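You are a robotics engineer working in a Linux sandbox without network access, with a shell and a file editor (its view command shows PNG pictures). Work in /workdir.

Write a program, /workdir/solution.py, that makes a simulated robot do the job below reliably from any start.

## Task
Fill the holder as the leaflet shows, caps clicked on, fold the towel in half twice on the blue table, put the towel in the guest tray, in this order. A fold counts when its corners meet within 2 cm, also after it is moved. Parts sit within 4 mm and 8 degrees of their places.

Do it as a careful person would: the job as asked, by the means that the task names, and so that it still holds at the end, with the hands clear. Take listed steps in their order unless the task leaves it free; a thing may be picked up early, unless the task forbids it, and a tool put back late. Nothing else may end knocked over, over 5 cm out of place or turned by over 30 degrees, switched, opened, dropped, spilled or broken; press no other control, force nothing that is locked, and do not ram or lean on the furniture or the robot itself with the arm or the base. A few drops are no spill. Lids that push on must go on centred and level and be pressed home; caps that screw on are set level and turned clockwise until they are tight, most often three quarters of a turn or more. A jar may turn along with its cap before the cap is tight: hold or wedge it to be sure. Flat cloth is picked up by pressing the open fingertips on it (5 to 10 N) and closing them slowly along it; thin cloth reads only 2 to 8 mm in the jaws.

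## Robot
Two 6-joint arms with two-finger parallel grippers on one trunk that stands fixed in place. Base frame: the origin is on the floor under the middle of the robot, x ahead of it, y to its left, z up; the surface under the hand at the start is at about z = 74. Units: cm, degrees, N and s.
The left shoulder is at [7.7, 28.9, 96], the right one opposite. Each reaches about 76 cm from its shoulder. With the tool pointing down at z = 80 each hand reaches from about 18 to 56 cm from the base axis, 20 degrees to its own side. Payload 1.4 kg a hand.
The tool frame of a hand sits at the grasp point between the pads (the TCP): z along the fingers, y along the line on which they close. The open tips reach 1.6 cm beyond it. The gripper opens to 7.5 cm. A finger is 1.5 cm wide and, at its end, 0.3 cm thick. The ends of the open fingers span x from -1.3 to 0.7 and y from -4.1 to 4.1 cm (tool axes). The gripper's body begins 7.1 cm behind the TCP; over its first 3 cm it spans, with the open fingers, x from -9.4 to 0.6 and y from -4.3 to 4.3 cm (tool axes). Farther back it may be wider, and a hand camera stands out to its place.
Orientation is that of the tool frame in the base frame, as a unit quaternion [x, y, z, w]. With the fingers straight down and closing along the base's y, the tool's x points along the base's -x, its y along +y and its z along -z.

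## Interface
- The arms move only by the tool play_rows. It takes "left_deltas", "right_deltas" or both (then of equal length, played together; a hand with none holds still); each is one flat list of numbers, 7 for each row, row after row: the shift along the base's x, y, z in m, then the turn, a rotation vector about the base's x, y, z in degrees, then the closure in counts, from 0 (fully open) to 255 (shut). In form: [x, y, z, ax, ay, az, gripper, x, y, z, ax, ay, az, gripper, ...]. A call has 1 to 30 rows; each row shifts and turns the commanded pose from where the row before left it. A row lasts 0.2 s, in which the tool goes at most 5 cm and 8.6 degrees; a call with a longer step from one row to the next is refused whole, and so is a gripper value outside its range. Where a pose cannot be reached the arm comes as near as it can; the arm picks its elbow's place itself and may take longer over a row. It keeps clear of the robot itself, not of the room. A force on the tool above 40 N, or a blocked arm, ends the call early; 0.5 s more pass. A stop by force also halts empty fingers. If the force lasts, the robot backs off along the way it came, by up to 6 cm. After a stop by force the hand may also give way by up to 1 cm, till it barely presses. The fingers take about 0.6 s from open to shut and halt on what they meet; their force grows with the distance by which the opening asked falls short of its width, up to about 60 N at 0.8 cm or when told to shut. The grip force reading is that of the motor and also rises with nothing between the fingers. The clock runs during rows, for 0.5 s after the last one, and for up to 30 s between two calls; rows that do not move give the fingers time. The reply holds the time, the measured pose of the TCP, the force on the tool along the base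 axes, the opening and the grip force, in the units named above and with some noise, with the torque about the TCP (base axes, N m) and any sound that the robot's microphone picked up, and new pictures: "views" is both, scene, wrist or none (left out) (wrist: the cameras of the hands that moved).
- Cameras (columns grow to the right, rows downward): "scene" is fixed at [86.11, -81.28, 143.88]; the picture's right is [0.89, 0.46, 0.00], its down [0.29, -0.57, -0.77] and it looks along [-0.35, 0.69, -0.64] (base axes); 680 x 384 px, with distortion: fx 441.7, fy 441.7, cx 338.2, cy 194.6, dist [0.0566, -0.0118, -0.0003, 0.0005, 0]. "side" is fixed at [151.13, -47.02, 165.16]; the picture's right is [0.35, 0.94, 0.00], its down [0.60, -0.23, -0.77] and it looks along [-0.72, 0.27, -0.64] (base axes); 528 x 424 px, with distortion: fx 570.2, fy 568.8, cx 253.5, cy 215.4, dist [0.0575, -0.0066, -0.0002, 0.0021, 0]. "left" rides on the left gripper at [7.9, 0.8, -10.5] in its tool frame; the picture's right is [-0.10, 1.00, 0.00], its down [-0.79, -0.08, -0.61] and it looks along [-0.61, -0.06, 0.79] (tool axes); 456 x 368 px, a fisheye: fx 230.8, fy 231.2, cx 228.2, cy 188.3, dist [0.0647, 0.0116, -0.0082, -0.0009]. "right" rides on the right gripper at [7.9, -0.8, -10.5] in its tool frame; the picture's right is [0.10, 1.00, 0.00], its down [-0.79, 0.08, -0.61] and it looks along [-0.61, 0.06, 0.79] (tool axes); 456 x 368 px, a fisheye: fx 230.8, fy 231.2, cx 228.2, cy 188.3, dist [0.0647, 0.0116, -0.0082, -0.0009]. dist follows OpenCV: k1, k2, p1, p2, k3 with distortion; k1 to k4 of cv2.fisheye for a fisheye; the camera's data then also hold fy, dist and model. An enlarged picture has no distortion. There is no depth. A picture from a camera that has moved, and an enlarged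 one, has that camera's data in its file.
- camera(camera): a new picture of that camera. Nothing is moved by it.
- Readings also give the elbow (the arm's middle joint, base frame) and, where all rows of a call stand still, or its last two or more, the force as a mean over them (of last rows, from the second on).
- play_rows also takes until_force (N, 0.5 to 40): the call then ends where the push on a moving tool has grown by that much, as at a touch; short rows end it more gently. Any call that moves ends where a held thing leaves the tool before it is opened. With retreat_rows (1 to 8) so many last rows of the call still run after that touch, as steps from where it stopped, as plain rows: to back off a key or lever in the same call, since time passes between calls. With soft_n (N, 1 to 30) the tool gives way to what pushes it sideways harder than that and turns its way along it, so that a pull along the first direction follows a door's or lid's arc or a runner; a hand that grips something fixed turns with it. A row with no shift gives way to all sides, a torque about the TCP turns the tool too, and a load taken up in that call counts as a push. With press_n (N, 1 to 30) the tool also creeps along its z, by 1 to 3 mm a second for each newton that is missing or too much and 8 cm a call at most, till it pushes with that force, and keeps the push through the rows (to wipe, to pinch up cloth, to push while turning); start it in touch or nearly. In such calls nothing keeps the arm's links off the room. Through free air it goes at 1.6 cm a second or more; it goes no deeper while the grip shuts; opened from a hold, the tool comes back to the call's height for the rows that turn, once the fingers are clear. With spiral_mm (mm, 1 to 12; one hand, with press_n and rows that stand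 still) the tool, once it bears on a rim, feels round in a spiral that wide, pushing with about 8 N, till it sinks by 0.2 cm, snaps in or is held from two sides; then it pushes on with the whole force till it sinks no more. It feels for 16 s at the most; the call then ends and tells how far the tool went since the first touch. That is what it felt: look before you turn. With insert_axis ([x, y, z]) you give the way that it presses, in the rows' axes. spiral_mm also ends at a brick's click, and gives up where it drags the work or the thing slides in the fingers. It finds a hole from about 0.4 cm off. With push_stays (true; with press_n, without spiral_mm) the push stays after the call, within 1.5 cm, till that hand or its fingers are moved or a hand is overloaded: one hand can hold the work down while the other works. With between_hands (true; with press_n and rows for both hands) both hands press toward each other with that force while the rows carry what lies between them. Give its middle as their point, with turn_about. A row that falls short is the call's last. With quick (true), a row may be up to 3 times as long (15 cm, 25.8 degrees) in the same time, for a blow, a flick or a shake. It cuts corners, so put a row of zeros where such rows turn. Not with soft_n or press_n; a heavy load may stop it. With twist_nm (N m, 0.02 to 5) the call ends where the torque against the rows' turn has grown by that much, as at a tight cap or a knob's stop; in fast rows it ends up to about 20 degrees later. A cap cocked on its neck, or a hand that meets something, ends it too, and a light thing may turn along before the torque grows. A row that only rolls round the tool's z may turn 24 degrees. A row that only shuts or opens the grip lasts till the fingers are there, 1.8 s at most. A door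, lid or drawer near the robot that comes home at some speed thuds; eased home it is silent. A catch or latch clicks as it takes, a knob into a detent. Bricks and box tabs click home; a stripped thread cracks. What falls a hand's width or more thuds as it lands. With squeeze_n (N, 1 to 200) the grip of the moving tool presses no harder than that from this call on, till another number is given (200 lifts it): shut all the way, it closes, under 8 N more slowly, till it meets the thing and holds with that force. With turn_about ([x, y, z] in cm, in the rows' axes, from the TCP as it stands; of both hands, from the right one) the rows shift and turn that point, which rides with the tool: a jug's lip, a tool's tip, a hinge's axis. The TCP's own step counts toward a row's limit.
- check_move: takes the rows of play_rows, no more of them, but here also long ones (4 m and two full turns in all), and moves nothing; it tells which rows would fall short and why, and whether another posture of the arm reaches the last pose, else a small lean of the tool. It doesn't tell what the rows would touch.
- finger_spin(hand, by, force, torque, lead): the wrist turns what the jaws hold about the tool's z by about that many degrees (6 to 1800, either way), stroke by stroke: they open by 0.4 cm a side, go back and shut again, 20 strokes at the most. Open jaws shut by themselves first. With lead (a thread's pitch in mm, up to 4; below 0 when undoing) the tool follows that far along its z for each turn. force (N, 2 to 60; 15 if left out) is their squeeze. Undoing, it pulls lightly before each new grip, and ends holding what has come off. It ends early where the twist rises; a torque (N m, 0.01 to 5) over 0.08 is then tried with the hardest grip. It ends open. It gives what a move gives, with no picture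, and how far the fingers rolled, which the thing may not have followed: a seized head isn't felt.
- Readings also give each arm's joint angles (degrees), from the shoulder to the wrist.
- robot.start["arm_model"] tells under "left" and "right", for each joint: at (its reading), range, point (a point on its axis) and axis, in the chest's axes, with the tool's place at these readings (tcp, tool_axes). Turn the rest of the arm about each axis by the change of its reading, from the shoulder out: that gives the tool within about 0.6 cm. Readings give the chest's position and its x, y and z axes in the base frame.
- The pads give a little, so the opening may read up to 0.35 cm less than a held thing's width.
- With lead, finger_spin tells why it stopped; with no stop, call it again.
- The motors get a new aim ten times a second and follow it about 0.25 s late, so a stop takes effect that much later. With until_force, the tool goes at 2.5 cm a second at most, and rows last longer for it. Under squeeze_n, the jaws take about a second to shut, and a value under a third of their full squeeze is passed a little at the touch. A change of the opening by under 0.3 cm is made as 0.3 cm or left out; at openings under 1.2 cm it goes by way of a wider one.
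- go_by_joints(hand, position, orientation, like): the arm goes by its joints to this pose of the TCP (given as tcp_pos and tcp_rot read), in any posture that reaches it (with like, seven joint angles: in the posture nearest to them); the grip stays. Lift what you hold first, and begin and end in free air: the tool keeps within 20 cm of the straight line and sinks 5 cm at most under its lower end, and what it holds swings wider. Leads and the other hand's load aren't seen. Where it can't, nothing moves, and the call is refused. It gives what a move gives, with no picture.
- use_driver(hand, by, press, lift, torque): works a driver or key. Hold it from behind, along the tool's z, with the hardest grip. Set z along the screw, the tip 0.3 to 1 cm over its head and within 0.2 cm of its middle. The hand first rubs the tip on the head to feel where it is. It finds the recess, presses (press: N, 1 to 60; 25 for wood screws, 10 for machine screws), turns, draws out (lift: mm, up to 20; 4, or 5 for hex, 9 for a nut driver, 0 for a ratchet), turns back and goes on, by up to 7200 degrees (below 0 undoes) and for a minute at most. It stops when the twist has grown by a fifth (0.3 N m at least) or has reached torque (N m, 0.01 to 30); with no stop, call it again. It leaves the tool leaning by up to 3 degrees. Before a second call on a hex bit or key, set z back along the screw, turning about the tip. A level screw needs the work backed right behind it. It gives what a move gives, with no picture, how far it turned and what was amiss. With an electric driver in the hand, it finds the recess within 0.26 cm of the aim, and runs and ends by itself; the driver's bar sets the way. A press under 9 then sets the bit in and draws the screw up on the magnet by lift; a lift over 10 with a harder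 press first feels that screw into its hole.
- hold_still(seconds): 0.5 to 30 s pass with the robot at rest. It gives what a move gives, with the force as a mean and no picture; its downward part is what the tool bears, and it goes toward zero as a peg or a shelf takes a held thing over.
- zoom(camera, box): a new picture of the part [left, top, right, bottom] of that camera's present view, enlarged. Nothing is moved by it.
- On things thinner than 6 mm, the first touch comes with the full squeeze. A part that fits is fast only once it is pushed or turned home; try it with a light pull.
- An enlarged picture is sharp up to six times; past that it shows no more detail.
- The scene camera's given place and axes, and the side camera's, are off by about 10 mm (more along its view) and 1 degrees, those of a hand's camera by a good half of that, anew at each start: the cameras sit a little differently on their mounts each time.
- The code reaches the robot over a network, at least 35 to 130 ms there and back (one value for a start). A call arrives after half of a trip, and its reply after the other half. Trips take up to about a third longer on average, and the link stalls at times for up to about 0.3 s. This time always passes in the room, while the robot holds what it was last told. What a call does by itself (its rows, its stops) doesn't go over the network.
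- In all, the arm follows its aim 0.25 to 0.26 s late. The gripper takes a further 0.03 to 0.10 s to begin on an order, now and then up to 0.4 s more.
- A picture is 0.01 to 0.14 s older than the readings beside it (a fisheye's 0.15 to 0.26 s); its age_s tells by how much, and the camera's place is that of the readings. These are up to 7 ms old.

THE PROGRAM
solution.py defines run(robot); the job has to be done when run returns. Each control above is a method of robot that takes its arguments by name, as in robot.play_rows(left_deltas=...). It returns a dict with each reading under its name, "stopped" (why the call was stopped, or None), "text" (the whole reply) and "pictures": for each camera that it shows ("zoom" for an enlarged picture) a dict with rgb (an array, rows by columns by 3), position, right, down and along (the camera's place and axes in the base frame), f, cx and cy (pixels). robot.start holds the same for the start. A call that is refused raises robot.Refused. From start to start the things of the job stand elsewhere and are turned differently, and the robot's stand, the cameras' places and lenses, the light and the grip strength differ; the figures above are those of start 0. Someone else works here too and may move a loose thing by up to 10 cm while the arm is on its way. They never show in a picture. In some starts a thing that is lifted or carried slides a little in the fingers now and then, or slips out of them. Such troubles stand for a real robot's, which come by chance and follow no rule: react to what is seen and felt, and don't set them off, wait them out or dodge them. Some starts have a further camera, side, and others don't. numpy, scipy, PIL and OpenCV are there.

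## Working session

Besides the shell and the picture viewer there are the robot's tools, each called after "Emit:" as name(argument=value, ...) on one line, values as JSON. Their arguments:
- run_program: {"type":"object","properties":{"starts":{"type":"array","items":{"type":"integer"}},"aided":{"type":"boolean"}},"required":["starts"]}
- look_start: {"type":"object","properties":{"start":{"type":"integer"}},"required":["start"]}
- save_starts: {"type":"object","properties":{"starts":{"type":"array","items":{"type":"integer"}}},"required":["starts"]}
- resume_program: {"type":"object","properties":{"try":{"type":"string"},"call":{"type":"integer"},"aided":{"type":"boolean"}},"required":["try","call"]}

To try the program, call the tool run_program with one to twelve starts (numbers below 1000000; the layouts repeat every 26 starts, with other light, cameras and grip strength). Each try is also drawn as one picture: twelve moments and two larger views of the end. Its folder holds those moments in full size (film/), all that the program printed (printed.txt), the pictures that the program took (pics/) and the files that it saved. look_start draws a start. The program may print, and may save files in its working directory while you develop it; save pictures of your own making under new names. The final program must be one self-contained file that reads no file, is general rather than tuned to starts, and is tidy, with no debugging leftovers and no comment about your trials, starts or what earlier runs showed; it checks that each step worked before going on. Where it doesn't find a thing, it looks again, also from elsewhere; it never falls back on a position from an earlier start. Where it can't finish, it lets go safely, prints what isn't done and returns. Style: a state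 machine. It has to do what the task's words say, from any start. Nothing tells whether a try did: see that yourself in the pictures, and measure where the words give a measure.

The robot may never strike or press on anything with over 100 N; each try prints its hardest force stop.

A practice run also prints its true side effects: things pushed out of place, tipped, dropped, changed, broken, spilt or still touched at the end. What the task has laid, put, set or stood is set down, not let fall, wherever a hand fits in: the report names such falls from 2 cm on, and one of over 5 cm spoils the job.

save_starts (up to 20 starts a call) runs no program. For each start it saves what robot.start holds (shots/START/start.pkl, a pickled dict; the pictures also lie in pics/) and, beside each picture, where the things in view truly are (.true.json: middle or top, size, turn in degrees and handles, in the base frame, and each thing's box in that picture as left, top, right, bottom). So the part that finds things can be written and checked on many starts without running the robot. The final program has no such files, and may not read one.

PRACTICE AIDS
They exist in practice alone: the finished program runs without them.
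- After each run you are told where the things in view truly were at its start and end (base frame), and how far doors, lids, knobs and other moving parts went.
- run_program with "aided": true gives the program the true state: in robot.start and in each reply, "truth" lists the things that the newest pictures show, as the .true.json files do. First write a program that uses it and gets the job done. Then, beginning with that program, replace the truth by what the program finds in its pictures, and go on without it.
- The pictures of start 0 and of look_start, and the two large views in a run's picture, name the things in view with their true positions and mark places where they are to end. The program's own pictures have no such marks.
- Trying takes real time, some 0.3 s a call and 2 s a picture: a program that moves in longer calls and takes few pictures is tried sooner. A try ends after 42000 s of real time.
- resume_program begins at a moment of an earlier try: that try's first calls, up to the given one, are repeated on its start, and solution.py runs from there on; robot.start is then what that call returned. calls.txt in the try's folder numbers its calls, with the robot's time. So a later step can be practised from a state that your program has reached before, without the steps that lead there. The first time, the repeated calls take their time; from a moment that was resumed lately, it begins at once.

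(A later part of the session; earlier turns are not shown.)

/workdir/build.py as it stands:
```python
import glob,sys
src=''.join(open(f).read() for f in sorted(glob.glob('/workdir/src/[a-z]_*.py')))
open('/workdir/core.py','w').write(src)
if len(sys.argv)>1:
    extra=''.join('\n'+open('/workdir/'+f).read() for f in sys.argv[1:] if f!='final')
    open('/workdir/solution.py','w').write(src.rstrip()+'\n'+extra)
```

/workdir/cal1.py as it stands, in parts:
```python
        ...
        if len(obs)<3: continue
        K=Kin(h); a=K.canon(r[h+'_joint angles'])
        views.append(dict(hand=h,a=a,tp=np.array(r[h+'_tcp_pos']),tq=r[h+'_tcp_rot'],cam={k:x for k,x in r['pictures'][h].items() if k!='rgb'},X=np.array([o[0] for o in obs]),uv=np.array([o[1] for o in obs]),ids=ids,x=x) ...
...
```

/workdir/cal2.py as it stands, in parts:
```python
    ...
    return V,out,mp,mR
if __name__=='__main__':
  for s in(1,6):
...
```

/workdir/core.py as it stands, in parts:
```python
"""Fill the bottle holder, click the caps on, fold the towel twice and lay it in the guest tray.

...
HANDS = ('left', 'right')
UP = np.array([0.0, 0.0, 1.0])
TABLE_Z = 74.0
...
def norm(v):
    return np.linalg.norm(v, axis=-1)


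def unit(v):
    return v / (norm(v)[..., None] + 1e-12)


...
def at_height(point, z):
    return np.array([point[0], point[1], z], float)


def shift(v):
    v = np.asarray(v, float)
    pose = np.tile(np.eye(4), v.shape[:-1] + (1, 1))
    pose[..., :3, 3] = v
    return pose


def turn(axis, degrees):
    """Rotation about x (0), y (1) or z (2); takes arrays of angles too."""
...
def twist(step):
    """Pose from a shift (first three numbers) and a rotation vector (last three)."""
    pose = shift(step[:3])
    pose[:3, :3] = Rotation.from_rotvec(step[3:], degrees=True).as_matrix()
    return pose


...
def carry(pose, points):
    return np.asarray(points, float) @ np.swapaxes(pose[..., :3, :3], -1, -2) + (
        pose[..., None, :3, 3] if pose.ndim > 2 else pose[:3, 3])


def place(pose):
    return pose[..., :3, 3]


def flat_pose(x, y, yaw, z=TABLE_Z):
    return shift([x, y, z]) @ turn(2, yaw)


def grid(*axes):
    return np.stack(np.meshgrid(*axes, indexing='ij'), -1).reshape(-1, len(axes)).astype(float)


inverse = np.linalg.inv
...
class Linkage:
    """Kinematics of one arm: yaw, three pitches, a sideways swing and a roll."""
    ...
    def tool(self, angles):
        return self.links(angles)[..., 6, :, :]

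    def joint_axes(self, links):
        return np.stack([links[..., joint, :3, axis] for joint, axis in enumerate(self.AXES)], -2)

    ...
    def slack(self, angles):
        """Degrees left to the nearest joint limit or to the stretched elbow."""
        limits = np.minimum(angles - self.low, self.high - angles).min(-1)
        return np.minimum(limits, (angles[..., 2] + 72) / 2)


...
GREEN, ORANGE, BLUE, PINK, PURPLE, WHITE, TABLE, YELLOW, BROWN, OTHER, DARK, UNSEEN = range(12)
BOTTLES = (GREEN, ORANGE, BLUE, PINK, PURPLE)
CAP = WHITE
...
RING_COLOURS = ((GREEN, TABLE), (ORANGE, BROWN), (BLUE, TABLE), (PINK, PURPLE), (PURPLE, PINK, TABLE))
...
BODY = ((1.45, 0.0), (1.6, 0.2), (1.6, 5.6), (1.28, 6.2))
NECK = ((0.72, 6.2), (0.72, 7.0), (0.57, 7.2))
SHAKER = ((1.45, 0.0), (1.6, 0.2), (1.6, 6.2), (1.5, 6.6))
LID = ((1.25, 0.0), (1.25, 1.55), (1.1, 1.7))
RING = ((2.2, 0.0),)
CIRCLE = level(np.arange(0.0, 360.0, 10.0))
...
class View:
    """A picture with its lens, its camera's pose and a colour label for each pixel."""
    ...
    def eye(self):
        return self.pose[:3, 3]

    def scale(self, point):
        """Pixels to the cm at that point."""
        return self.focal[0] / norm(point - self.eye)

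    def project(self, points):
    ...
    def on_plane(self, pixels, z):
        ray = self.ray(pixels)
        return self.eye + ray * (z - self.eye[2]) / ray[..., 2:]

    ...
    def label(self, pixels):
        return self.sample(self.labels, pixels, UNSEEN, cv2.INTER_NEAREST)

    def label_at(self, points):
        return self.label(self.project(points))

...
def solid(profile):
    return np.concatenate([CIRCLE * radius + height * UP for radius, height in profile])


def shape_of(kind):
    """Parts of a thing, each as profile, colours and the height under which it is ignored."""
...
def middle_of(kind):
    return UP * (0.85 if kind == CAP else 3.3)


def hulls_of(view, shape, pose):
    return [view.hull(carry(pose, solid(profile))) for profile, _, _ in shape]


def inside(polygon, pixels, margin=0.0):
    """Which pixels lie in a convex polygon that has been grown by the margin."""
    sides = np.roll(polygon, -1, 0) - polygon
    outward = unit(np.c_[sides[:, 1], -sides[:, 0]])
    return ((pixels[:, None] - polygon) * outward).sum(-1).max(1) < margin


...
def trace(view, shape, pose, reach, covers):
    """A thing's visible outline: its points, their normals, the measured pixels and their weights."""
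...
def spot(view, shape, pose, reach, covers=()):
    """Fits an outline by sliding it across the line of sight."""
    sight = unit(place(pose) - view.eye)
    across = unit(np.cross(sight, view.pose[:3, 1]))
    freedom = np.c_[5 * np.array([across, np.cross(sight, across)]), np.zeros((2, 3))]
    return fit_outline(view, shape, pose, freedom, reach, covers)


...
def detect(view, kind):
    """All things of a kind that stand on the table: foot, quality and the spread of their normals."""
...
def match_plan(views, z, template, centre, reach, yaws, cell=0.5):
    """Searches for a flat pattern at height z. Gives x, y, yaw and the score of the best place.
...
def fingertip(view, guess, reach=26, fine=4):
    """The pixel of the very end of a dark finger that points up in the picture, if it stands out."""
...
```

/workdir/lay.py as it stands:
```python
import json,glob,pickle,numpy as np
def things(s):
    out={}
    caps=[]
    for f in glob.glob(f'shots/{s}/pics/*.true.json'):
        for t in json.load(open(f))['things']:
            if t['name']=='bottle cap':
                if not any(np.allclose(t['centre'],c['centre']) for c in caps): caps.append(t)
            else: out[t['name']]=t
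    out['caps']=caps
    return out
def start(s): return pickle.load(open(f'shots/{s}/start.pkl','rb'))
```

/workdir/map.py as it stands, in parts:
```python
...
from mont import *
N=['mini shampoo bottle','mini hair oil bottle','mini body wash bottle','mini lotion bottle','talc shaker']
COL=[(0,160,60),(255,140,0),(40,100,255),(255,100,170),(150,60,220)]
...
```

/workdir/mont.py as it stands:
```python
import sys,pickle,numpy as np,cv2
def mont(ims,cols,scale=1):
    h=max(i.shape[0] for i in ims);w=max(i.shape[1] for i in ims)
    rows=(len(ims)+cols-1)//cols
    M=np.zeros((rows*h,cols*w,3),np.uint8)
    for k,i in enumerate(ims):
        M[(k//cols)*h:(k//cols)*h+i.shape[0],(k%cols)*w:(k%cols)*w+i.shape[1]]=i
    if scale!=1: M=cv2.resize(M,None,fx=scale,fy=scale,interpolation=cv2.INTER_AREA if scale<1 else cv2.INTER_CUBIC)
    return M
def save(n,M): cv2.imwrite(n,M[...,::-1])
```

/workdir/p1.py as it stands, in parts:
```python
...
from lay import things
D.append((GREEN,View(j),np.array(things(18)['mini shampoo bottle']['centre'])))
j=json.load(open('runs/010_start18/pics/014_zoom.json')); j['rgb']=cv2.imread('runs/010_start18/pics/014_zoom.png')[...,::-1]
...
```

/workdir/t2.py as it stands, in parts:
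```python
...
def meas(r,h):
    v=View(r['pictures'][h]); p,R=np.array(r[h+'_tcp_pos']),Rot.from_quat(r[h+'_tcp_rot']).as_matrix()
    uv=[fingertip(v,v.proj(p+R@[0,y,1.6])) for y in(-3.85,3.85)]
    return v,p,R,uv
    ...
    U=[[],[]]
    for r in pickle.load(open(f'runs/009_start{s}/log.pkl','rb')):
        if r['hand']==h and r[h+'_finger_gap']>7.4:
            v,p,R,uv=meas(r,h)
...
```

View /workdir/v/a.png

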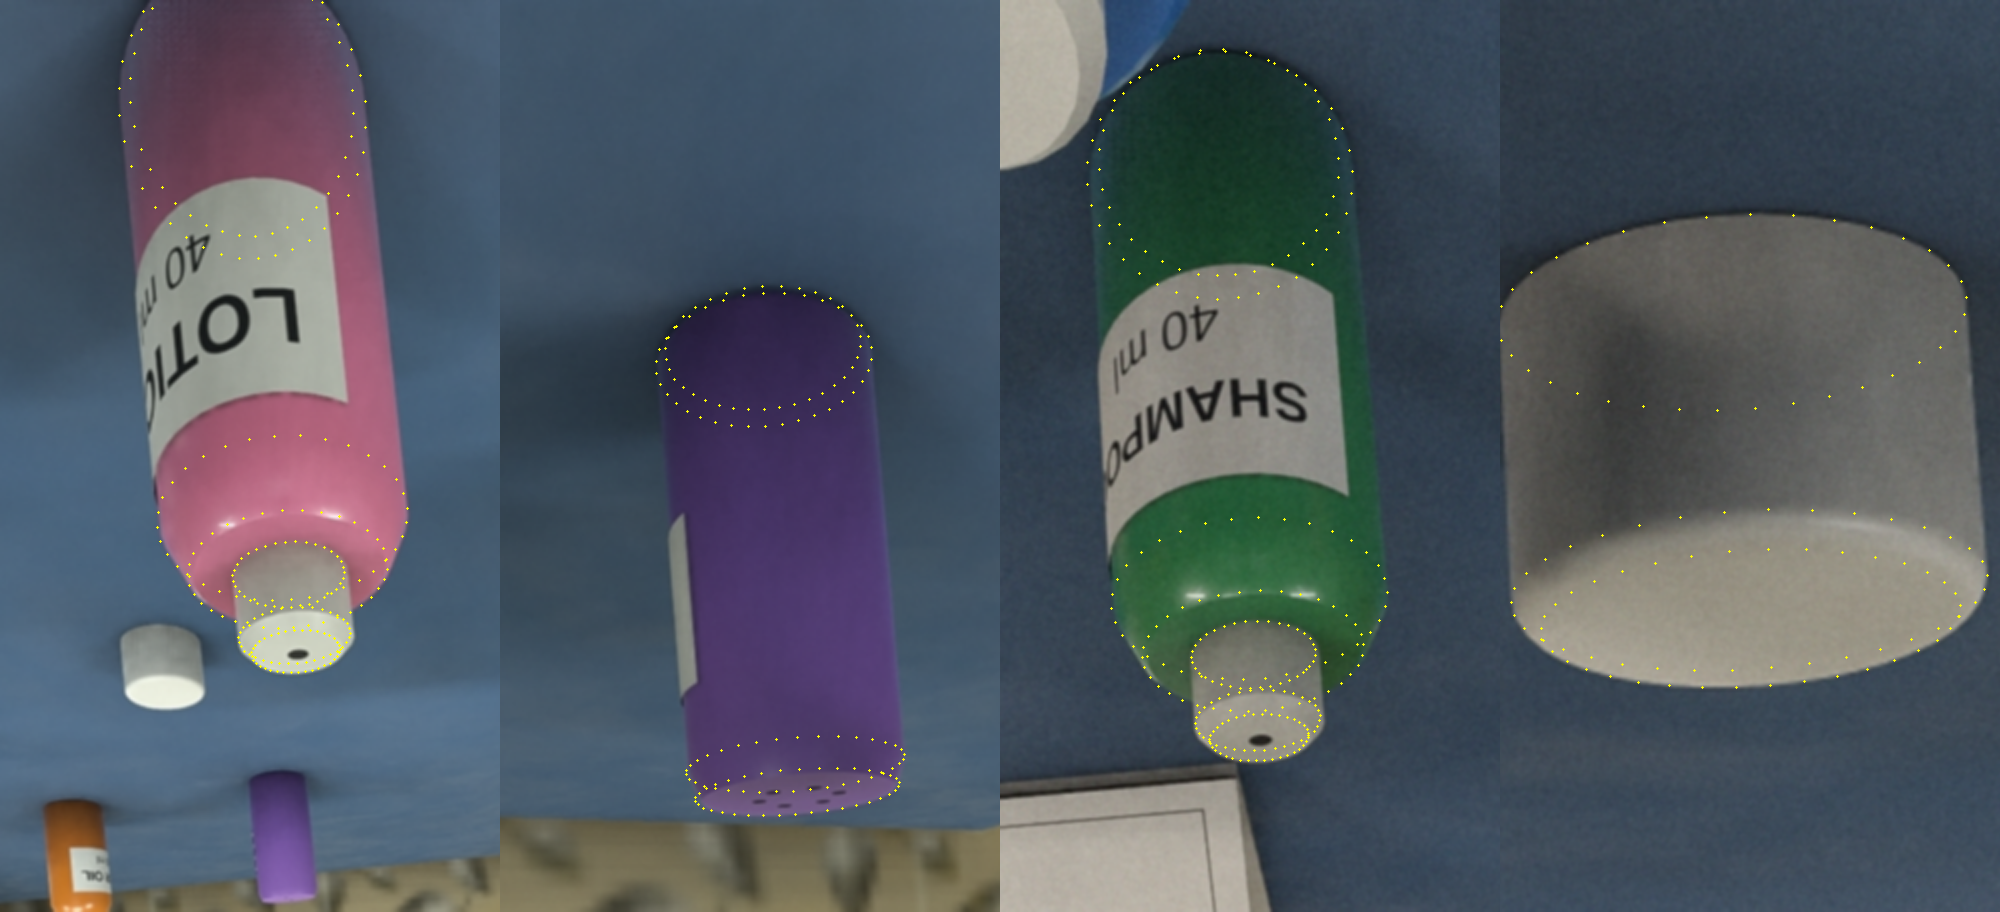

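```bash
cd /workdir; cat > src/c_calibration.py <<'E'
# ---------------------------------------------------------------------------------------------
# Calibration: the errors of arms and cameras and the places of things, fitted to all pictures
# ---------------------------------------------------------------------------------------------

FINGERTIPS = np.array([[0.2, -3.92, 1.55], [0.2, 3.92, 1.55]])


class Calibration:
    """A bundle adjustment over the unknowns of each arm, each fixed camera and each landmark."""

    JOINTS, SAG, BASE, MOUNT, DRIFT = slice(0, 6), slice(6, 8), slice(8, 14), slice(14, 20), slice(20, 26)
    ARM_SIGMA = ([2, 2, 2, 4, 4, 4] + [0.05, 0.4] + [1.5, 1.5, 1.5, 1, 1, 0.01]
                 + [0.7] * 3 + [0.7] * 3 + [0.05] * 3 + [0.15] * 3)
    ARM_MEAN = [0] * 6 + [0.05, 0.5] + [0] * 18
    SAG_OF_JOINT = np.array([[0, 1, 1, 0, 0, 0], [0, 0, 0, 1, 1, 0]], float)

    def __init__(self):
        self.values, self.means, self.sigmas = np.zeros(0), np.zeros(0), np.zeros(0)
        self.covariance = np.zeros((0, 0))
        self.linkages = {hand: Linkage(hand) for hand in HANDS}
        self.blocks = {hand: self.add_unknowns(self.ARM_MEAN, self.ARM_SIGMA) for hand in HANDS}
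        self.shots = {}
        self.bearings = []
        self.tips = {hand: ([], []) for hand in HANDS}
        self.mounts = {}

    def add_unknowns(self, means, sigmas):
        old = len(self.values)
        self.values, self.means = np.r_[self.values, means], np.r_[self.means, means]
        self.sigmas = np.r_[self.sigmas, sigmas]
        covariance = np.diag(self.sigmas ** 2)
        covariance[:old, :old] = self.covariance
        self.covariance = covariance
        return np.arange(old, len(self.values))

    def add_landmark(self, x, y, yaw=0.0, sigma=30.0, yaw_sigma=30.0):
        return self.add_unknowns([x, y, yaw], [sigma, sigma, yaw_sigma])

    def landmark(self, mark, z=TABLE_Z):
        return flat_pose(*self.values[mark], z)

    def add_shot(self, camera, view, angles=None):
        """Notes a picture; sightings that follow belong to it."""
        if camera not in self.blocks:
            self.blocks[camera] = self.add_unknowns([0] * 6, [1.0, 1.0, 1.5, 1.0, 1.0, 1.0])
        if camera in HANDS:
            linkage = self.linkages[camera]
            shot = (inverse(linkage.tool(angles)) @ view.given, angles, linkage.torques(angles))
            self.values[self.blocks[camera][self.DRIFT]] = 0
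        else:
            shot = (view.given,)
        self.shots.setdefault(camera, []).append(shot)
        view.camera, view.shot = camera, len(self.shots[camera]) - 1
        self.aim(view)

    def aim(self, view):
        view.pose = self.cameras(view.camera)[0][view.shot]

    def add_fingertips(self, view, tool):
        """The open fingertips show where the camera truly sits on the hand."""
        self.mounts[view.camera] = inverse(tool) @ view.given
        camera = view.given @ twist(self.values[self.blocks[view.camera][self.MOUNT]])
        guesses = view.project(carry(view.pose @ inverse(camera) @ tool, FINGERTIPS))
        for seen, guess in zip(self.tips[view.camera], guesses):
            pixel = fingertip(view, guess)
            if pixel is not None:
                seen.append(view.bearing(pixel))

    def add_bearing(self, view, mark, offset, point, spread):
        """Notes that a point of a landmark was seen toward this point, as sharply as the spread says."""
        pixel = view.project(point)
        bearing = view.bearing(pixel)
        per_pixel = np.linalg.pinv((view.bearing(pixel + np.eye(2) * 0.5) - bearing).T * 2)
        noise = np.linalg.inv(spread + 1e-3 * np.eye(2)) * 1.5 + np.eye(2) * (0.25 ** 2 + (0.03 * view.scale(point)) ** 2)
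        weight = np.linalg.inv(np.linalg.cholesky(noise)) @ per_pixel @ (np.eye(3) - np.outer(bearing, bearing))
        self.bearings.append((view.camera, view.shot, mark, np.asarray(offset, float), weight))

    def base_error(self, hand):
        base = shift(self.linkages[hand].base)
        return base @ twist(self.values[self.blocks[hand][self.BASE]]) @ inverse(base)

    def joint_errors(self, hand, torques):
        values = self.values[self.blocks[hand]]
        return values[self.JOINTS] + values[self.SAG] @ self.SAG_OF_JOINT * torques

    def true_links(self, hand, angles):
        linkage = self.linkages[hand]
        return self.base_error(hand) @ linkage.links(angles + self.joint_errors(hand, linkage.torques(angles)))

    def angles_for(self, hand, pose):
        """The joint readings at which the tool truly has this pose, and the slack that they leave."""
        linkage = self.linkages[hand]
        true, bend = linkage.solve(inverse(self.base_error(hand)) @ pose)
        angles = true - self.joint_errors(hand, linkage.torques(true))
        return angles, np.minimum(np.minimum(linkage.slack(angles), linkage.slack(true) + 2), bend)

    def cameras(self, camera):
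        """Poses of all shots of a camera, and their motion (shift, spin) for each of its unknowns."""
        values = self.values[self.blocks[camera]]
        columns = [np.array(column) for column in zip(*self.shots[camera])]

        def hinges(axes, points):
            return np.radians(np.concatenate([np.cross(points, axes), axes + 0 * points], -1))

        def free(poses):
            axes = np.swapaxes(poses[..., :3, :3], -1, -2)
            return np.concatenate([np.concatenate([axes, 0 * axes], -1), hinges(axes, place(poses)[..., None, :])], -2)

        if camera not in HANDS:
            poses = columns[0] @ twist(values)
            return poses, free(poses)
        mounts, angles, torques = columns
        linkage = self.linkages[camera]
        links = self.base_error(camera) @ linkage.links(angles + self.joint_errors(camera, torques))
        poses = links[:, 6] @ mounts @ twist(values[self.MOUNT])
        poses[-1] = poses[-1] @ twist(values[self.DRIFT])
        joints = hinges(linkage.joint_axes(links), place(links)[:, :6])
        base = np.broadcast_to(free(shift(linkage.base + values[self.BASE][:3])), joints.shape)
        newest = (np.arange(len(poses)) == len(poses) - 1)[:, None, None]
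        sag = self.SAG_OF_JOINT @ (joints * torques[..., None])
        return poses, np.concatenate([joints, sag, base, free(poses), free(poses) * newest], 1)

    def sight_lines(self, camera, shots, marks, offsets):
        """Points as seen from the camera (base axes), their slopes for all unknowns, and its poses."""
        poses, motions = (array[shots] for array in self.cameras(camera))
        x, y, yaw = self.values[marks].T
        arms = (turn(2, yaw)[:, :3, :3] @ offsets[..., None])[..., 0]
        points = arms + np.c_[x, y, 0 * x]
        slopes, rows = np.zeros((len(points), 3, len(self.values))), np.arange(len(points))
        moved = motions[..., :3] + np.cross(motions[..., 3:], points[:, None])
        slopes[:, :, self.blocks[camera]] = -np.swapaxes(moved, 1, 2)
        slopes[rows, 0, marks[:, 0]] = slopes[rows, 1, marks[:, 1]] = 1
        slopes[rows, :, marks[:, 2]] = np.radians(np.cross(UP, arms))
        return points - place(poses), slopes, poses

    def doubt(self, view, mark, offset):
        """Covariance of a landmark's point across the line of sight of this picture."""
        lines, slopes, _ = self.sight_lines(view.camera, [view.shot], mark[None], np.array([offset], float))
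        across = np.eye(3) - np.outer(unit(lines[0]), unit(lines[0]))
        return across @ slopes[0] @ self.covariance @ slopes[0].T @ across

    def tip_misses(self, hand, mount):
        local = carry(inverse(self.mounts[hand] @ twist(mount)), FINGERTIPS)
        return np.concatenate([(unit(tip) - unit(np.median(seen, 0))) / 0.002 if len(seen) > 1 else np.zeros(3)
                               for tip, seen in zip(local, self.tips[hand])])

    def solve(self, rounds=2):
        for remaining in range(rounds, 0, -1):
            normal, pull = np.diag(self.sigmas ** -2), (self.means - self.values) / self.sigmas ** 2
            for camera in self.shots:
                seen = [bearing[1:] for bearing in self.bearings if bearing[0] == camera]
                if not seen:
                    continue
                shots, marks, offsets, weights = (np.array(column) for column in zip(*seen))
                lines, slopes, poses = self.sight_lines(camera, shots, marks, offsets)
                weights = weights @ np.swapaxes(poses[:, :3, :3], 1, 2) / norm(lines)[:, None, None]
                misses = (weights @ lines[..., None])[..., 0]
                trust = (1 + (norm(misses) / (2.5 * 3 ** max(remaining - 2, 0))) ** 2) ** -0.5
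                slopes = (weights @ slopes * trust[:, None, None]).reshape(-1, len(self.values))
                normal += slopes.T @ slopes
                pull -= slopes.T @ (misses * trust[:, None]).ravel()
            for hand in self.mounts:
                block = self.blocks[hand][self.MOUNT]
                misses = self.tip_misses(hand, self.values[block])
                slopes = np.array([self.tip_misses(hand, self.values[block] + nudge) - misses
                                   for nudge in np.eye(6) * 1e-3]).T / 1e-3
                normal[np.ix_(block, block)] += slopes.T @ slopes
                pull[block] -= slopes.T @ misses
            self.covariance = np.linalg.inv(normal)
            self.values = self.values + self.covariance @ pull


E
cat > src/d_scene.py <<'E'
# ---------------------------------------------------------------------------------------------
# The scene: what stands where
# ---------------------------------------------------------------------------------------------

HOLDER_HALF = np.array([14.3, 3.0])
HOLDER_TOP = TABLE_Z + 2.4
SEAT_Z = TABLE_Z + 0.5
HOLES = np.outer(np.arange(-2, 3) * 5.6, [1, 0, 0])
PALE = {WHITE: 1.0, OTHER: 1.0}
PLATE = np.r_[grid([-13.8, -8.4, -2.8, 2.8, 8.4, 13.8], [-2.4, -1.2, 0, 1.2, 2.4])]
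HOLDER_PLAN = [((HOLES[k] + CIRCLE[::3] * 1.9)[:, :2], {**dict.fromkeys(RING_COLOURS[k], 0.05), k: 0.12})
               for k in BOTTLES]
HOLDER_PLAN += [(PLATE, {WHITE: 0.25, OTHER: 0.25, TABLE: -0.15}),
                (np.r_[grid(np.arange(-12, 13, 3), [-5.5, 5.5]), grid([-16.5, 16.5], [-2, 0, 2])],
                 {TABLE: 0.15, YELLOW: 0.1, WHITE: -0.1})]


class Thing:
    """A bottle or a cap that stands on the table or, once seated, in the holder."""

    def __init__(self, kind, mark, support):
        self.kind, self.mark, self.support = kind, mark, support
        self.seated = self.capped = False

    @property
    def z(self):
        return SEAT_Z if self.seated else TABLE_Z

    @property
    def offset(self):
        return UP * self.z + (6.2 * UP if self.seated else middle_of(self.kind))

    @property
    def shape(self):
        if not self.seated:
            return shape_of(self.kind)
        body = (SHAKER if self.kind == PURPLE else BODY, (self.kind,), 4.7)
        top = (tuple((r, z + 6.2) for r, z in LID) if self.capped else NECK, (WHITE,), -1)
        return [body] if self.kind == PURPLE else [body, top]


class Scene:
    """Keeps track of the holder, the bottles and the caps in every picture that is taken."""

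    def __init__(self):
        self.calibration = Calibration()
        self.things = []
        self.holder_mark = None
        self.holder_support = 0.0
        self.blues = {}
        self.views = []

    @property
    def holder(self):
        return self.calibration.landmark(self.holder_mark)

    def hole(self, kind):
        return at_height(carry(self.holder, HOLES[kind]), SEAT_Z)

    def foot(self, thing):
        return at_height(self.calibration.values[thing.mark], thing.z)

    def loose(self, kind):
        """The things of a kind that stand on the table and have been seen well, best first."""
        things = [thing for thing in self.things if thing.kind == kind and not thing.seated and thing.support > 1.2]
        return sorted(things, key=lambda thing: -thing.support)[:4 if kind == CAP else 1]

    def seated(self, kind):
        return next((thing for thing in self.things if thing.kind == kind and thing.seated), None)

    def add(self, kind, foot, support, sigma=30.0):
        self.things.append(Thing(kind, self.calibration.add_landmark(*foot[:2], 0, sigma), support))
        return self.things[-1]

    def renew(self, thing, foot, sigma):
        thing.mark = self.calibration.add_landmark(*foot[:2], 0, sigma)

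    def renew_holder(self, plan=None, sigma=0.25):
        """From now on the holder, with all that is in it, may stand a little (or quite) elsewhere."""
        old = self.holder
        plan = self.calibration.values[self.holder_mark] if plan is None else plan
        self.holder_mark = self.calibration.add_landmark(*plan, sigma, 4 * sigma)
        for thing in self.things:
            if thing.seated:
                self.renew(thing, carry(self.holder @ inverse(old), self.foot(thing)), sigma)

    def view(self, camera, picture, angles=None):
        view = View(picture, self.blues.get(camera))
        self.blues.setdefault(camera, view.blue)
        self.calibration.add_shot(camera, view, angles)
        return view

    def observe(self, view, covers=()):
        """Takes in a picture. The covers are outlines of what the hands hold."""
        sightings = []
        for kind in BOTTLES + (CAP,):
            for foot, quality, spread in detect(view, kind):
                pixel = view.project(foot + middle_of(kind))
                if not any(inside(hull, pixel[None], 2)[0] for hull in covers):
                    sightings.append((kind, pixel, quality, spread))
        self.lock_on(view, sightings)
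        seen = self.track(view, covers)
        self.forget_missing(view, seen)
        self.add_new(view, sightings)
        if self.holder_mark is None or self.holder_gone(view):
            self.search_holder(view, covers)
        self.views.append(view)

    def sigma(self, view, mark, offset):
        return np.sqrt(np.trace(self.calibration.doubt(view, mark, offset)))

    def candidates(self, view, kind, pixel):
        """The known things that a sighting could be."""
        ray, matches = view.ray(pixel), []
        for thing in self.things:
            if thing.kind == kind:
                line = at_height(self.foot(thing), thing.z + middle_of(kind)[2]) - view.eye
                miss = line - ray * norm(line)
                doubt = self.calibration.doubt(view, thing.mark, thing.offset) + 0.3 ** 2 * np.eye(3)
                if miss @ np.linalg.solve(doubt, miss) < 14:
                    matches.append(thing)
        return matches

    def lock_on(self, view, sightings):
        """While the camera's pose is in doubt, bottles, holder and caps settle it roughly in turn."""
        calibration, count = self.calibration, len(self.calibration.bearings)
        for kinds in (BOTTLES, (), (CAP,)):
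            before = len(calibration.bearings)
            for kind, pixel, quality, _ in sightings:
                matches = self.candidates(view, kind, pixel) if kind in kinds else []
                if len(matches) == 1 and self.sigma(view, matches[0].mark, matches[0].offset) > 0.25:
                    point = view.on_plane(pixel, matches[0].offset[2])
                    calibration.add_bearing(view, matches[0].mark, matches[0].offset, point, 3 * quality * np.eye(2))
            if not kinds and self.holder_mark is not None:
                self.lock_on_holder(view)
            if len(calibration.bearings) > before:
                calibration.solve(4)
                calibration.aim(view)
        del calibration.bearings[count:]

    def lock_on_holder(self, view):
        sigma = self.sigma(view, self.holder_mark, UP * HOLDER_TOP)
        if sigma > 0.25:
            x, y, yaw = self.calibration.values[self.holder_mark]
            plan, score = match_plan([view], HOLDER_TOP, HOLDER_PLAN, (x, y), min(2 + 4 * sigma, 12),
                                     yaw + np.arange(-8, 9, 2), 0.35)
            if score > 0.55:
                for hole in HOLES[::4]:
                    self.calibration.add_bearing(view, self.holder_mark, hole + UP * HOLDER_TOP,
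                                                 carry(flat_pose(*plan, HOLDER_TOP), hole), np.eye(2))

    def fit_things(self, view, covers):
        hulls = {thing: hulls_of(view, thing.shape, shift(self.foot(thing)))
                 for thing in self.things if thing.support > 1.2}
        fits = []
        for thing in self.things:
            foot = self.foot(thing)
            if view.label_at(at_height(foot, thing.offset[2])) == UNSEEN or norm(foot - view.eye) < 5:
                continue
            nearer = [hull for other in hulls if norm(self.foot(other) - view.eye) < norm(foot - view.eye)
                      for hull in hulls[other]]
            pose, quality, spread = spot(view, thing.shape, shift(foot), 0.6, nearer + list(covers))
            if quality > 0.6 and np.linalg.eigvalsh(spread)[0] > 2.5:
                fits.append((thing, thing.offset, place(pose) + thing.offset - UP * thing.z, spread))
        if self.holder_mark is not None:
            covers = list(covers) + [hull for parts in hulls.values() for hull in parts]
            for kind in BOTTLES:
                centre = at_height(self.hole(kind), HOLDER_TOP)
                if view.scale(centre) * unit(view.eye - centre)[2] > 2.2:
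                    pose, quality, spread = spot(view, [(RING, RING_COLOURS[kind], -1)], shift(centre), 0.6, covers)
                    if quality > 0.65 and np.linalg.eigvalsh(spread)[0] > 3:
                        fits.append((None, HOLES[kind] + UP * HOLDER_TOP, place(pose), spread))
        return fits

    def track(self, view, covers):
        """Fits each known outline where it is expected. What has shifted gets a new landmark."""
        calibration, count = self.calibration, len(self.calibration.bearings)
        fits = [(thing, offset, view.project(point), spread)
                for thing, offset, point, spread in self.fit_things(view, covers)]
        for second_go in (False, True):
            del calibration.bearings[count:]
            for thing, offset, pixel, spread in fits:
                mark = thing.mark if thing else self.holder_mark
                point = view.eye + view.ray(pixel) * norm(carry(calibration.landmark(mark, 0), offset) - view.eye)
                calibration.add_bearing(view, mark, offset, point, spread)
            calibration.solve()
            calibration.aim(view)
            if second_go or not self.renew_shifted(view, fits):
                break
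        seen = [fit[0] for fit in fits if fit[0]]
        for thing in seen:
            thing.support += 0.8
        self.holder_support += len(fits) - len(seen)
        return seen

    def renew_shifted(self, view, fits):
        rings_off, renewed = [], False
        for thing, offset, pixel, spread in fits:
            point = carry(self.calibration.landmark(thing.mark if thing else self.holder_mark, 0), offset)
            off = norm(view.project(point) - pixel) > 1.5 + 0.22 * view.scale(point)
            if thing is None:
                rings_off.append(off)
            elif off and np.linalg.eigvalsh(spread)[0] > 8:
                self.renew(thing, point, 1.0)
                renewed = True
        if sum(rings_off) > max(1, len(rings_off) / 2):
            self.renew_holder(sigma=1.0)
            renewed = True
        return renewed

    def forget_missing(self, view, seen):
        for thing in list(self.things):
            if thing not in seen and not thing.seated:
                core = self.foot(thing) + (solid(shape_of(thing.kind)[0][0]) - middle_of(thing.kind)) * 0.6
                labels = view.label_at(core + middle_of(thing.kind))
                if np.mean(labels == TABLE) > 0.6 and self.sigma(view, thing.mark, thing.offset) < 1.0:
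                    self.things.remove(thing)

    def add_new(self, view, sightings):
        for kind, pixel, quality, spread in sightings:
            point = view.on_plane(pixel, TABLE_Z + middle_of(kind)[2])
            hulls = [hull for thing in self.things if kind in (CAP, thing.kind)
                     for hull in hulls_of(view, thing.shape, shift(self.foot(thing)))]
            if self.holder_mark is not None:
                corners = grid(*np.outer(HOLDER_HALF, [-1, 1]), [0, 2.4])
                hulls.append(view.hull(carry(self.holder, corners)))
            if self.candidates(view, kind, pixel) or any(inside(hull, pixel[None])[0] for hull in hulls):
                continue
            thing = self.add(kind, point, quality)
            self.calibration.add_bearing(view, thing.mark, thing.offset, point, spread * quality)
        self.calibration.solve(1)

    def holder_gone(self, view):
        labels = view.label(view.project(carry(self.holder, np.c_[PLATE * (1, 0.6), np.full(len(PLATE), 2.4)])))
        return np.sum(labels == TABLE) > 6 and self.sigma(view, self.holder_mark, UP * HOLDER_TOP) < 0.7

    def search_holder(self, view, covers):
        if self.holder_mark is None or self.holder_support < 4:
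            plan, _ = match_plan([view], HOLDER_TOP, HOLDER_PLAN, (52, 5), 36, np.arange(-180, 180, 4), 0.5)
        else:
            x, y, yaw = self.calibration.values[self.holder_mark]
            plan, _ = match_plan([view], HOLDER_TOP, HOLDER_PLAN, (x, y), 14, yaw + np.arange(-48, 49, 4), 0.5)
        plan, score = match_plan([view], HOLDER_TOP, HOLDER_PLAN, plan, 1.5, plan[2] + np.arange(-3, 3.5, 1), 0.2)
        if score < 0.6:
            return
        if self.holder_mark is None:
            self.holder_mark = self.calibration.add_landmark(*plan)
        else:
            self.renew_holder(plan, 1.0)
        for hole in HOLES[::4]:
            self.calibration.add_bearing(view, self.holder_mark, hole + UP * HOLDER_TOP,
                                         carry(flat_pose(*plan, HOLDER_TOP), hole), 0.5 * np.eye(2))
        self.calibration.solve()


E
python build.py; cat > p2.py <<'E'
from core import *
import pickle,time,sys
from lay import *
np.set_printoptions(precision=2,suppress=True,linewidth=190)
N=['mini shampoo bottle','mini hair oil bottle','mini body wash bottle','mini lotion bottle','talc shaker']
def rp(r,h):
    T=shift(r[h+'_tcp_pos']); T[:3,:3]=Rotation.from_quat(r[h+'_tcp_rot']).as_matrix(); return T
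def feed(S,r,c):
    a=S.calibration.linkages[c].angles(r[c+'_joint angles']) if c in HANDS else None
    v=S.view(c,r['pictures'][c],a)
    if c in HANDS and r[c+'_finger_gap']>7.4: S.calibration.add_fingertips(v,rp(r,c))
    S.observe(v); return v
def report(S,T):
    tr=[(k,T[n]['centre']) for k,n in enumerate(N)]+[(CAP,c['centre']) for c in T['caps']]
    A=[];Bq=[];junk=[]
    for t in S.things:
        d=[(norm(S.foot(t)[:2]-c[:2]),c) for k,c in tr if k==t.kind]; d,c=min(d)
        if d<4: A.append(S.foot(t)[:2]); Bq.append(c[:2])
        else: junk.append((t.kind,S.foot(t)[:2].round().tolist(),round(t.support,1)))
    if S.holder_mark is not None and 'bottle holder' in T:
        h=T['bottle holder']
        for k in(0,4): A.append(S.hole(k)[:2]); Bq.append(carry(flat_pose(*h['centre'][:2],h['yaw']),HOLES[k])[:2])
    A=np.array(A);Bq=np.array(Bq); a=A-A.mean(0); b=Bq-Bq.mean(0); ang=np.degrees(np.arctan2((a[:,0]*b[:,1]-a[:,1]*b[:,0]).sum(),(a*b).sum())); e=a@turn(2,ang)[:2,:2].T-b
    return 'n %d shift %s ang %.2f scale %.4f res %.2f max %.2f found %s junk %s holder %s'%(len(A),A.mean(0)-Bq.mean(0),ang,np.sqrt((a*a).sum()/(b*b).sum()),np.sqrt((e*e).sum(1).mean()),norm(e).max(),[len(S.loose(k)) for k in range(6)],junk,S.holder_mark is not None)
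if __name__=='__main__':
  for s in map(int,sys.argv[1:]):
    S=Scene(); r=start(s); T=things(s); t0=time.time()
    for c in('side','scene','left','right'): feed(S,r,c)
    print(s,'start',report(S,T),round(time.time()-t0,1))
    try: log=pickle.load(open(f'runs/009_start{s}/log.pkl','rb'))
    except FileNotFoundError: continue
    for i,r in enumerate(log):
        feed(S,r,r['hand'])
        if i in(2,5,10,len(log)-1): print('  ',i,r['hand'],report(S,T),round(time.time()-t0,1))
    C=S.calibration
    for h in HANDS: print(h,C.values[C.blocks[h]][:20],C.tip_misses(h,C.values[C.blocks[h][C.MOUNT]]))
    print(len(C.values),len(C.bearings))
E
python p2.py 0 1 6 18
```

```text
0 start n 11 shift [ 0.56 -0.83] ang 0.03 scale 0.9980 res 0.10 max 0.23 found [0, 0, 0, 1, 1, 3] junk [] holder True 0.8
   2 left n 11 shift [ 0.29 -0.8 ] ang -0.17 scale 0.9985 res 0.08 max 0.13 found [1, 1, 1, 1, 1, 3] junk [] holder True 1.3
   5 left n 11 shift [ 0.24 -0.76] ang -0.21 scale 0.9992 res 0.07 max 0.14 found [1, 1, 1, 1, 1, 4] junk [] holder True 1.8
   10 left n 11 shift [ 0.29 -0.73] ang -0.23 scale 1.0001 res 0.05 max 0.09 found [1, 1, 1, 1, 1, 4] junk [] holder True 2.7
   39 right n 11 shift [ 0.13 -0.68] ang -0.21 scale 0.9999 res 0.05 max 0.09 found [1, 1, 1, 1, 1, 4] junk [(5, [82.0, 10.0], np.float64(0.3)), (5, [102.0, 20.0], np.float64(0.2))] holder True 7.7
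left [ 0.56 -0.05 -0.32  0.38 -1.62  6.11  0.09  0.28  0.23 -0.25 -0.68 -0.08 -1.34  0.    0.23 -0.62  0.13  0.63  0.43  0.01] [ 3.62  0.84  1.13 -3.94  2.65  1.13]
right [ 0.33  0.64 -0.08  2.45 -1.39  1.69  0.04  0.32  1.18 -0.52 -0.6  -0.11 -1.26  0.   -0.38  0.07 -0.5   0.1   0.34 -0.07] [ 2.94  1.45  0.89 -3.84  0.86  1.16]
109 309
1 start n 11 shift [ 0.67 -0.54] ang 0.44 scale 1.0046 res 0.12 max 0.25 found [1, 1, 1, 1, 1, 4] junk [] holder True 0.8
   2 left n 11 shift [ 0.25 -0.56] ang 0.23 scale 1.0044 res 0.10 max 0.19 found [1, 1, 1, 1, 1, 4] junk [] holder True 1.4
   5 left n 11 shift [ 0.44 -0.21] ang 0.37 scale 1.0057 res 0.12 max 0.20 found [1, 1, 1, 1, 1, 4] junk [] holder True 2.0
   10 left n 11 shift [ 0.02 -0.53] ang 0.24 scale 1.0027 res 0.08 max 0.13 found [1, 1, 1, 1, 1, 4] junk [] holder True 2.9
   39 right n 11 shift [ 0.02 -0.44] ang 0.24 scale 1.0009 res 0.06 max 0.08 found [1, 1, 1, 1, 1, 4] junk [] holder True 8.4
left [ 0.08 -0.22 -0.41  1.41 -1.22  2.18  0.07  0.51  0.53  0.05 -0.69  0.11 -0.68  0.    0.1  -0.22 -1.09 -0.47 -0.12  0.26] [ 3.79  0.23  1.02 -3.63  2.26  1.13]
right [-0.51 -0.76  0.95 -2.3   1.25 -2.1   0.06  0.16 -0.65 -0.52 -0.12 -0.27 -0.53 -0.    0.04 -0.06  0.12 -0.42 -0.21 -0.11] [ 2.29  2.41  0.91 -3.53  2.48  1.17]
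94 374
6 start n 10 shift [ 0.16 -0.21] ang 0.22 scale 0.9889 res 0.25 max 0.45 found [1, 0, 1, 1, 1, 4] junk [] holder True 0.7
   2 left n 11 shift [ 0.27 -0.3 ] ang 0.42 scale 0.9965 res 0.11 max 0.19 found [1, 0, 1, 1, 1, 4] junk [] holder True 1.2
   5 left n 11 shift [ 0.39 -0.15] ang 0.39 scale 0.9987 res 0.09 max 0.14 found [1, 0, 1, 1, 1, 4] junk [] holder True 1.7
   10 left n 11 shift [-0.17 -0.29] ang 0.36 scale 0.9909 res 0.18 max 0.29 found [1, 0, 1, 1, 1, 4] junk [] holder True 2.6
   39 right n 11 shift [-0.01 -0.17] ang 0.36 scale 0.9957 res 0.10 max 0.15 found [1, 1, 1, 1, 1, 4] junk [] holder True 7.8
left [ 1.27 -1.4   0.19 -5.42 -4.03 -1.2   0.12  0.22 -1.84 -0.1  -0.21  0.17 -0.43  0.   -0.36  0.23 -1.92  0.91  0.3   0.02] [ 2.33  1.21  0.64 -1.19  0.21  0.34]
right [-0.21 -1.01  0.38 -0.79 -0.33  1.14  0.1  -0.01 -0.29  0.44 -0.3  -0.15 -0.49 -0.    0.11  0.   -1.27 -0.69  0.11  0.04] [ 3.34  1.76  1.07 -2.56  0.03  0.64]
94 326
18 start n 10 shift [-0.96 -0.17] ang 0.17 scale 1.0022 res 0.11 max 0.26 found [1, 0, 1, 1, 1, 3] junk [] holder True 0.6
   2 left n 10 shift [-0.57 -0.14] ang 0.14 scale 0.9988 res 0.05 max 0.08 found [1, 0, 1, 1, 1, 4] junk [] holder True 1.3
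   5 left n 10 shift [-0.74 -0.28] ang 0.11 scale 0.9969 res 0.07 max 0.17 found [1, 0, 1, 1, 1, 4] junk [] holder True 1.7
   10 left n 10 shift [-0.73 -0.22] ang 0.17 scale 0.9986 res 0.05 max 0.12 found [1, 0, 1, 1, 1, 4] junk [] holder True 2.6
   39 right n 10 shift [-0.79 -0.37] ang 0.13 scale 0.9969 res 0.07 max 0.15 found [1, 0, 1, 1, 1, 4] junk [] holder True 7.8
left [-0.2   0.03  0.32 -0.77  0.45 -0.02  0.06  0.41 -0.83 -0.32 -0.3  -0.06 -0.75 -0.    0.12  0.1   0.95 -0.33  0.27 -0.15] [ 4.25  1.16  1.44 -4.52  2.85  1.65]
right [-0.26 -0.57 -0.14  2.29  0.78  0.98  0.07  0.21  0.11 -0.26 -0.5  -0.21 -0.19 -0.   -0.49 -0.05  0.28 -0.37  0.07  0.19] [ 3.07  1.71  0.95 -3.05  0.45  1.01]
91 350
```

```bash
cd /workdir; cat > p3.py <<'E'
from p2 import *
import core
from scipy.optimize import least_squares
from mont import *
D=[];ims=[]
for s in(0,1,6,18):
    S=Scene(); r=start(s); C=S.calibration; C.tip_misses=lambda h,m:np.zeros(6)
    for c in('side','scene','left','right'): feed(S,r,c)
    for r in pickle.load(open(f'runs/009_start{s}/log.pkl','rb')):
        v=feed(S,r,r['hand'])
        if s in(6,18):
            c=np.array(things(s)[N[1]]['centre']); uv=v.project(c)
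            if (uv>20).all() and (uv<v.size-20).all() and v.label(uv)!=DARK:
                u=uv.astype(int); P=np.pad(v.image.astype(np.uint8),((40,40),(40,40),(0,0)))[u[1]:u[1]+80,u[0]:u[0]+80]
                L=np.array([(0,160,60),(255,140,0),(40,100,255),(255,100,170),(150,60,220),(255,255,255),(60,80,110),(255,255,0),(120,70,30),(128,128,100),(0,0,0)],np.uint8)[np.pad(v.labels,40)[u[1]:u[1]+80,u[0]:u[0]+80]]
                ims.append(np.vstack([P,L]))
    print(report(S,things(s)))
    for h in HANDS:
        b=C.blocks[h][C.MOUNT]; D.append((C.mounts[h],C.values[b],C.covariance[np.ix_(b,b)],[unit(np.median(t,0)) for t in C.tips[h]]))
        print(s,h,C.values[C.blocks[h]][:20],np.sqrt(np.diag(D[-1][2])),place(C.mounts[h]))
def res(x):
    out=[]
    for i,(M,m,cv,tp) in enumerate(D):
        d=x[3+6*i:9+6*i]; L=carry(inverse(M@twist(m+d)),[[x[0],-x[1],x[2]],[x[0],x[1],x[2]]])
        out+=[np.linalg.solve(np.linalg.cholesky(cv),d),((unit(L)-tp)/.002).ravel()]
    return np.concatenate(out)
o=least_squares(res,np.r_[.2,3.9,1.55,np.zeros(48)]); print(o.x[:3],np.sqrt(np.diag(np.linalg.inv(o.jac.T@o.jac)))[:3],2*o.cost); print(o.fun.reshape(8,12)); print(o.x[3:].reshape(8,6))
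save('v/a.png',mont(ims[:20],10,2))
E
python p3.py
```

```text
n 11 shift [ 0.1  -0.67] ang -0.22 scale 1.0014 res 0.06 max 0.10 found [1, 1, 1, 1, 1, 4] junk [(5, [82.0, 10.0], np.float64(0.3)), (5, [102.0, 20.0], np.float64(0.2))] holder True
0 left [ 0.56 -0.23 -0.28  0.37 -1.62  6.2   0.08  0.37  0.24 -0.27 -0.37  0.17 -0.94  0.    0.27 -0.83  0.15  0.42  0.36  0.09] [0.15 0.06 0.06 0.06 0.41 0.53] [  7.91   0.91 -10.68]
0 right [ 0.37  0.8  -0.23  2.62 -1.45  1.79  0.03  0.25  1.19 -0.48 -0.53 -0.25 -1.11  0.   -0.34 -0.05 -0.62 -0.11  0.25  0.06] [0.15 0.07 0.07 0.07 0.42 0.53] [  7.9   -0.81 -10.45]
n 11 shift [ 0.16 -0.38] ang 0.25 scale 1.0031 res 0.07 max 0.10 found [1, 1, 1, 1, 1, 4] junk [] holder True
1 left [ 0.07 -0.09 -0.4   1.35 -1.22  1.68  0.05  0.53  0.6   0.11 -0.58  0.16 -0.6   0.   -0.01 -0.31 -1.12 -0.55  0.19 -0.12] [0.16 0.05 0.04 0.05 0.42 0.53] [  7.92   0.89 -10.62]
1 right [-0.49 -0.15  0.56 -2.21  1.19 -2.07  0.03  0.42 -0.71 -0.61  0.39 -0.29 -0.49 -0.    0.08 -0.5   0.27 -0.65 -0.26 -0.08] [0.15 0.06 0.06 0.05 0.42 0.53] [  7.91  -0.84 -10.43]
n 11 shift [ 0.02 -0.16] ang 0.38 scale 0.9975 res 0.06 max 0.09 found [1, 1, 1, 1, 1, 4] junk [] holder True
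6 left [ 1.26 -1.13  0.11 -5.41 -4.05 -1.08  0.09  0.24 -1.87 -0.06 -0.04  0.27 -0.32  0.   -0.38  0.13 -1.95  0.81  0.27  0.18] [0.16 0.06 0.06 0.06 0.4  0.54] [  7.45   0.87 -10.06]
6 right [-0.19 -0.66  0.27 -0.68 -0.45  0.87  0.08 -0.2  -0.3   0.52 -0.28 -0.22 -0.46 -0.   -0.01 -0.08 -1.45 -0.89  0.32 -0.06] [0.16 0.07 0.09 0.07 0.42 0.53] [  7.9   -0.85 -10.42]
n 10 shift [-0.77 -0.32] ang 0.11 scale 0.9990 res 0.05 max 0.09 found [1, 0, 1, 1, 1, 4] junk [] holder True
18 left [-0.21  0.22  0.2  -0.69  0.43  0.28  0.04  0.47 -0.85 -0.27 -0.11 -0.03 -0.64 -0.    0.18 -0.09  0.98 -0.48  0.11  0.09] [0.14 0.05 0.04 0.04 0.42 0.53] [  7.9    0.86 -10.66]
18 right [-0.25 -0.38 -0.1   2.22  0.78  0.84  0.05  0.18  0.1  -0.24 -0.29 -0.37 -0.17 -0.   -0.51 -0.22  0.22 -0.56  0.14  0.09] [0.15 0.07 0.07 0.06 0.42 0.53] [  7.88  -0.84 -10.48]
[0.28 4.07 1.77] [0.1  0.05 0.15] 53.1986202178321
[[-0.18  0.32  0.13 -0.07 -0.53  0.1  -0.24 -0.34 -0.08 -0.57  0.62  0.18]
 [-0.45 -1.13  0.47  0.18 -0.27  0.01  0.13 -0.33 -0.   -0.59 -0.16  0.16]
 [ 0.8  -1.45  0.35  0.16 -0.29  0.08  0.12 -0.97 -0.02 -0.31 -0.04  0.07]
 [-0.31  4.38 -0.8  -0.71 -0.81  0.06 -0.8   0.86 -0.12 -0.29  1.78  0.21]
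 [ 0.07 -1.33 -0.83  0.23  1.   -0.14 -0.74  0.2  -0.17  1.82 -1.62 -0.67]
 [ 0.62 -1.6   0.31  0.19  1.12 -0.1   0.72  0.24  0.22  0.7  -1.06 -0.25]
 [-0.34  0.57  0.28 -0.13 -0.25  0.03  0.38  0.04  0.13 -0.91  0.67  0.35]
 [-0.03 -0.41  0.02  0.05  0.07 -0.01  0.01 -0.07 -0.01  0.06 -0.16 -0.03]]
[[-0.03  0.02 -0.01  0.02  0.05 -0.03]
 [-0.07 -0.08  0.07 -0.01  0.16 -0.17]
 [ 0.13 -0.07  0.05 -0.03 -0.36  0.48]
 [-0.05  0.25 -0.19  0.06  0.11 -0.1 ]
 [ 0.01 -0.08 -0.   -0.08  0.02 -0.08]
 [ 0.1  -0.11  0.12 -0.01 -0.19  0.11]
 [-0.05  0.03 -0.01  0.02  0.14 -0.16]
 [-0.   -0.03  0.02 -0.01  0.02 -0.02]]
```

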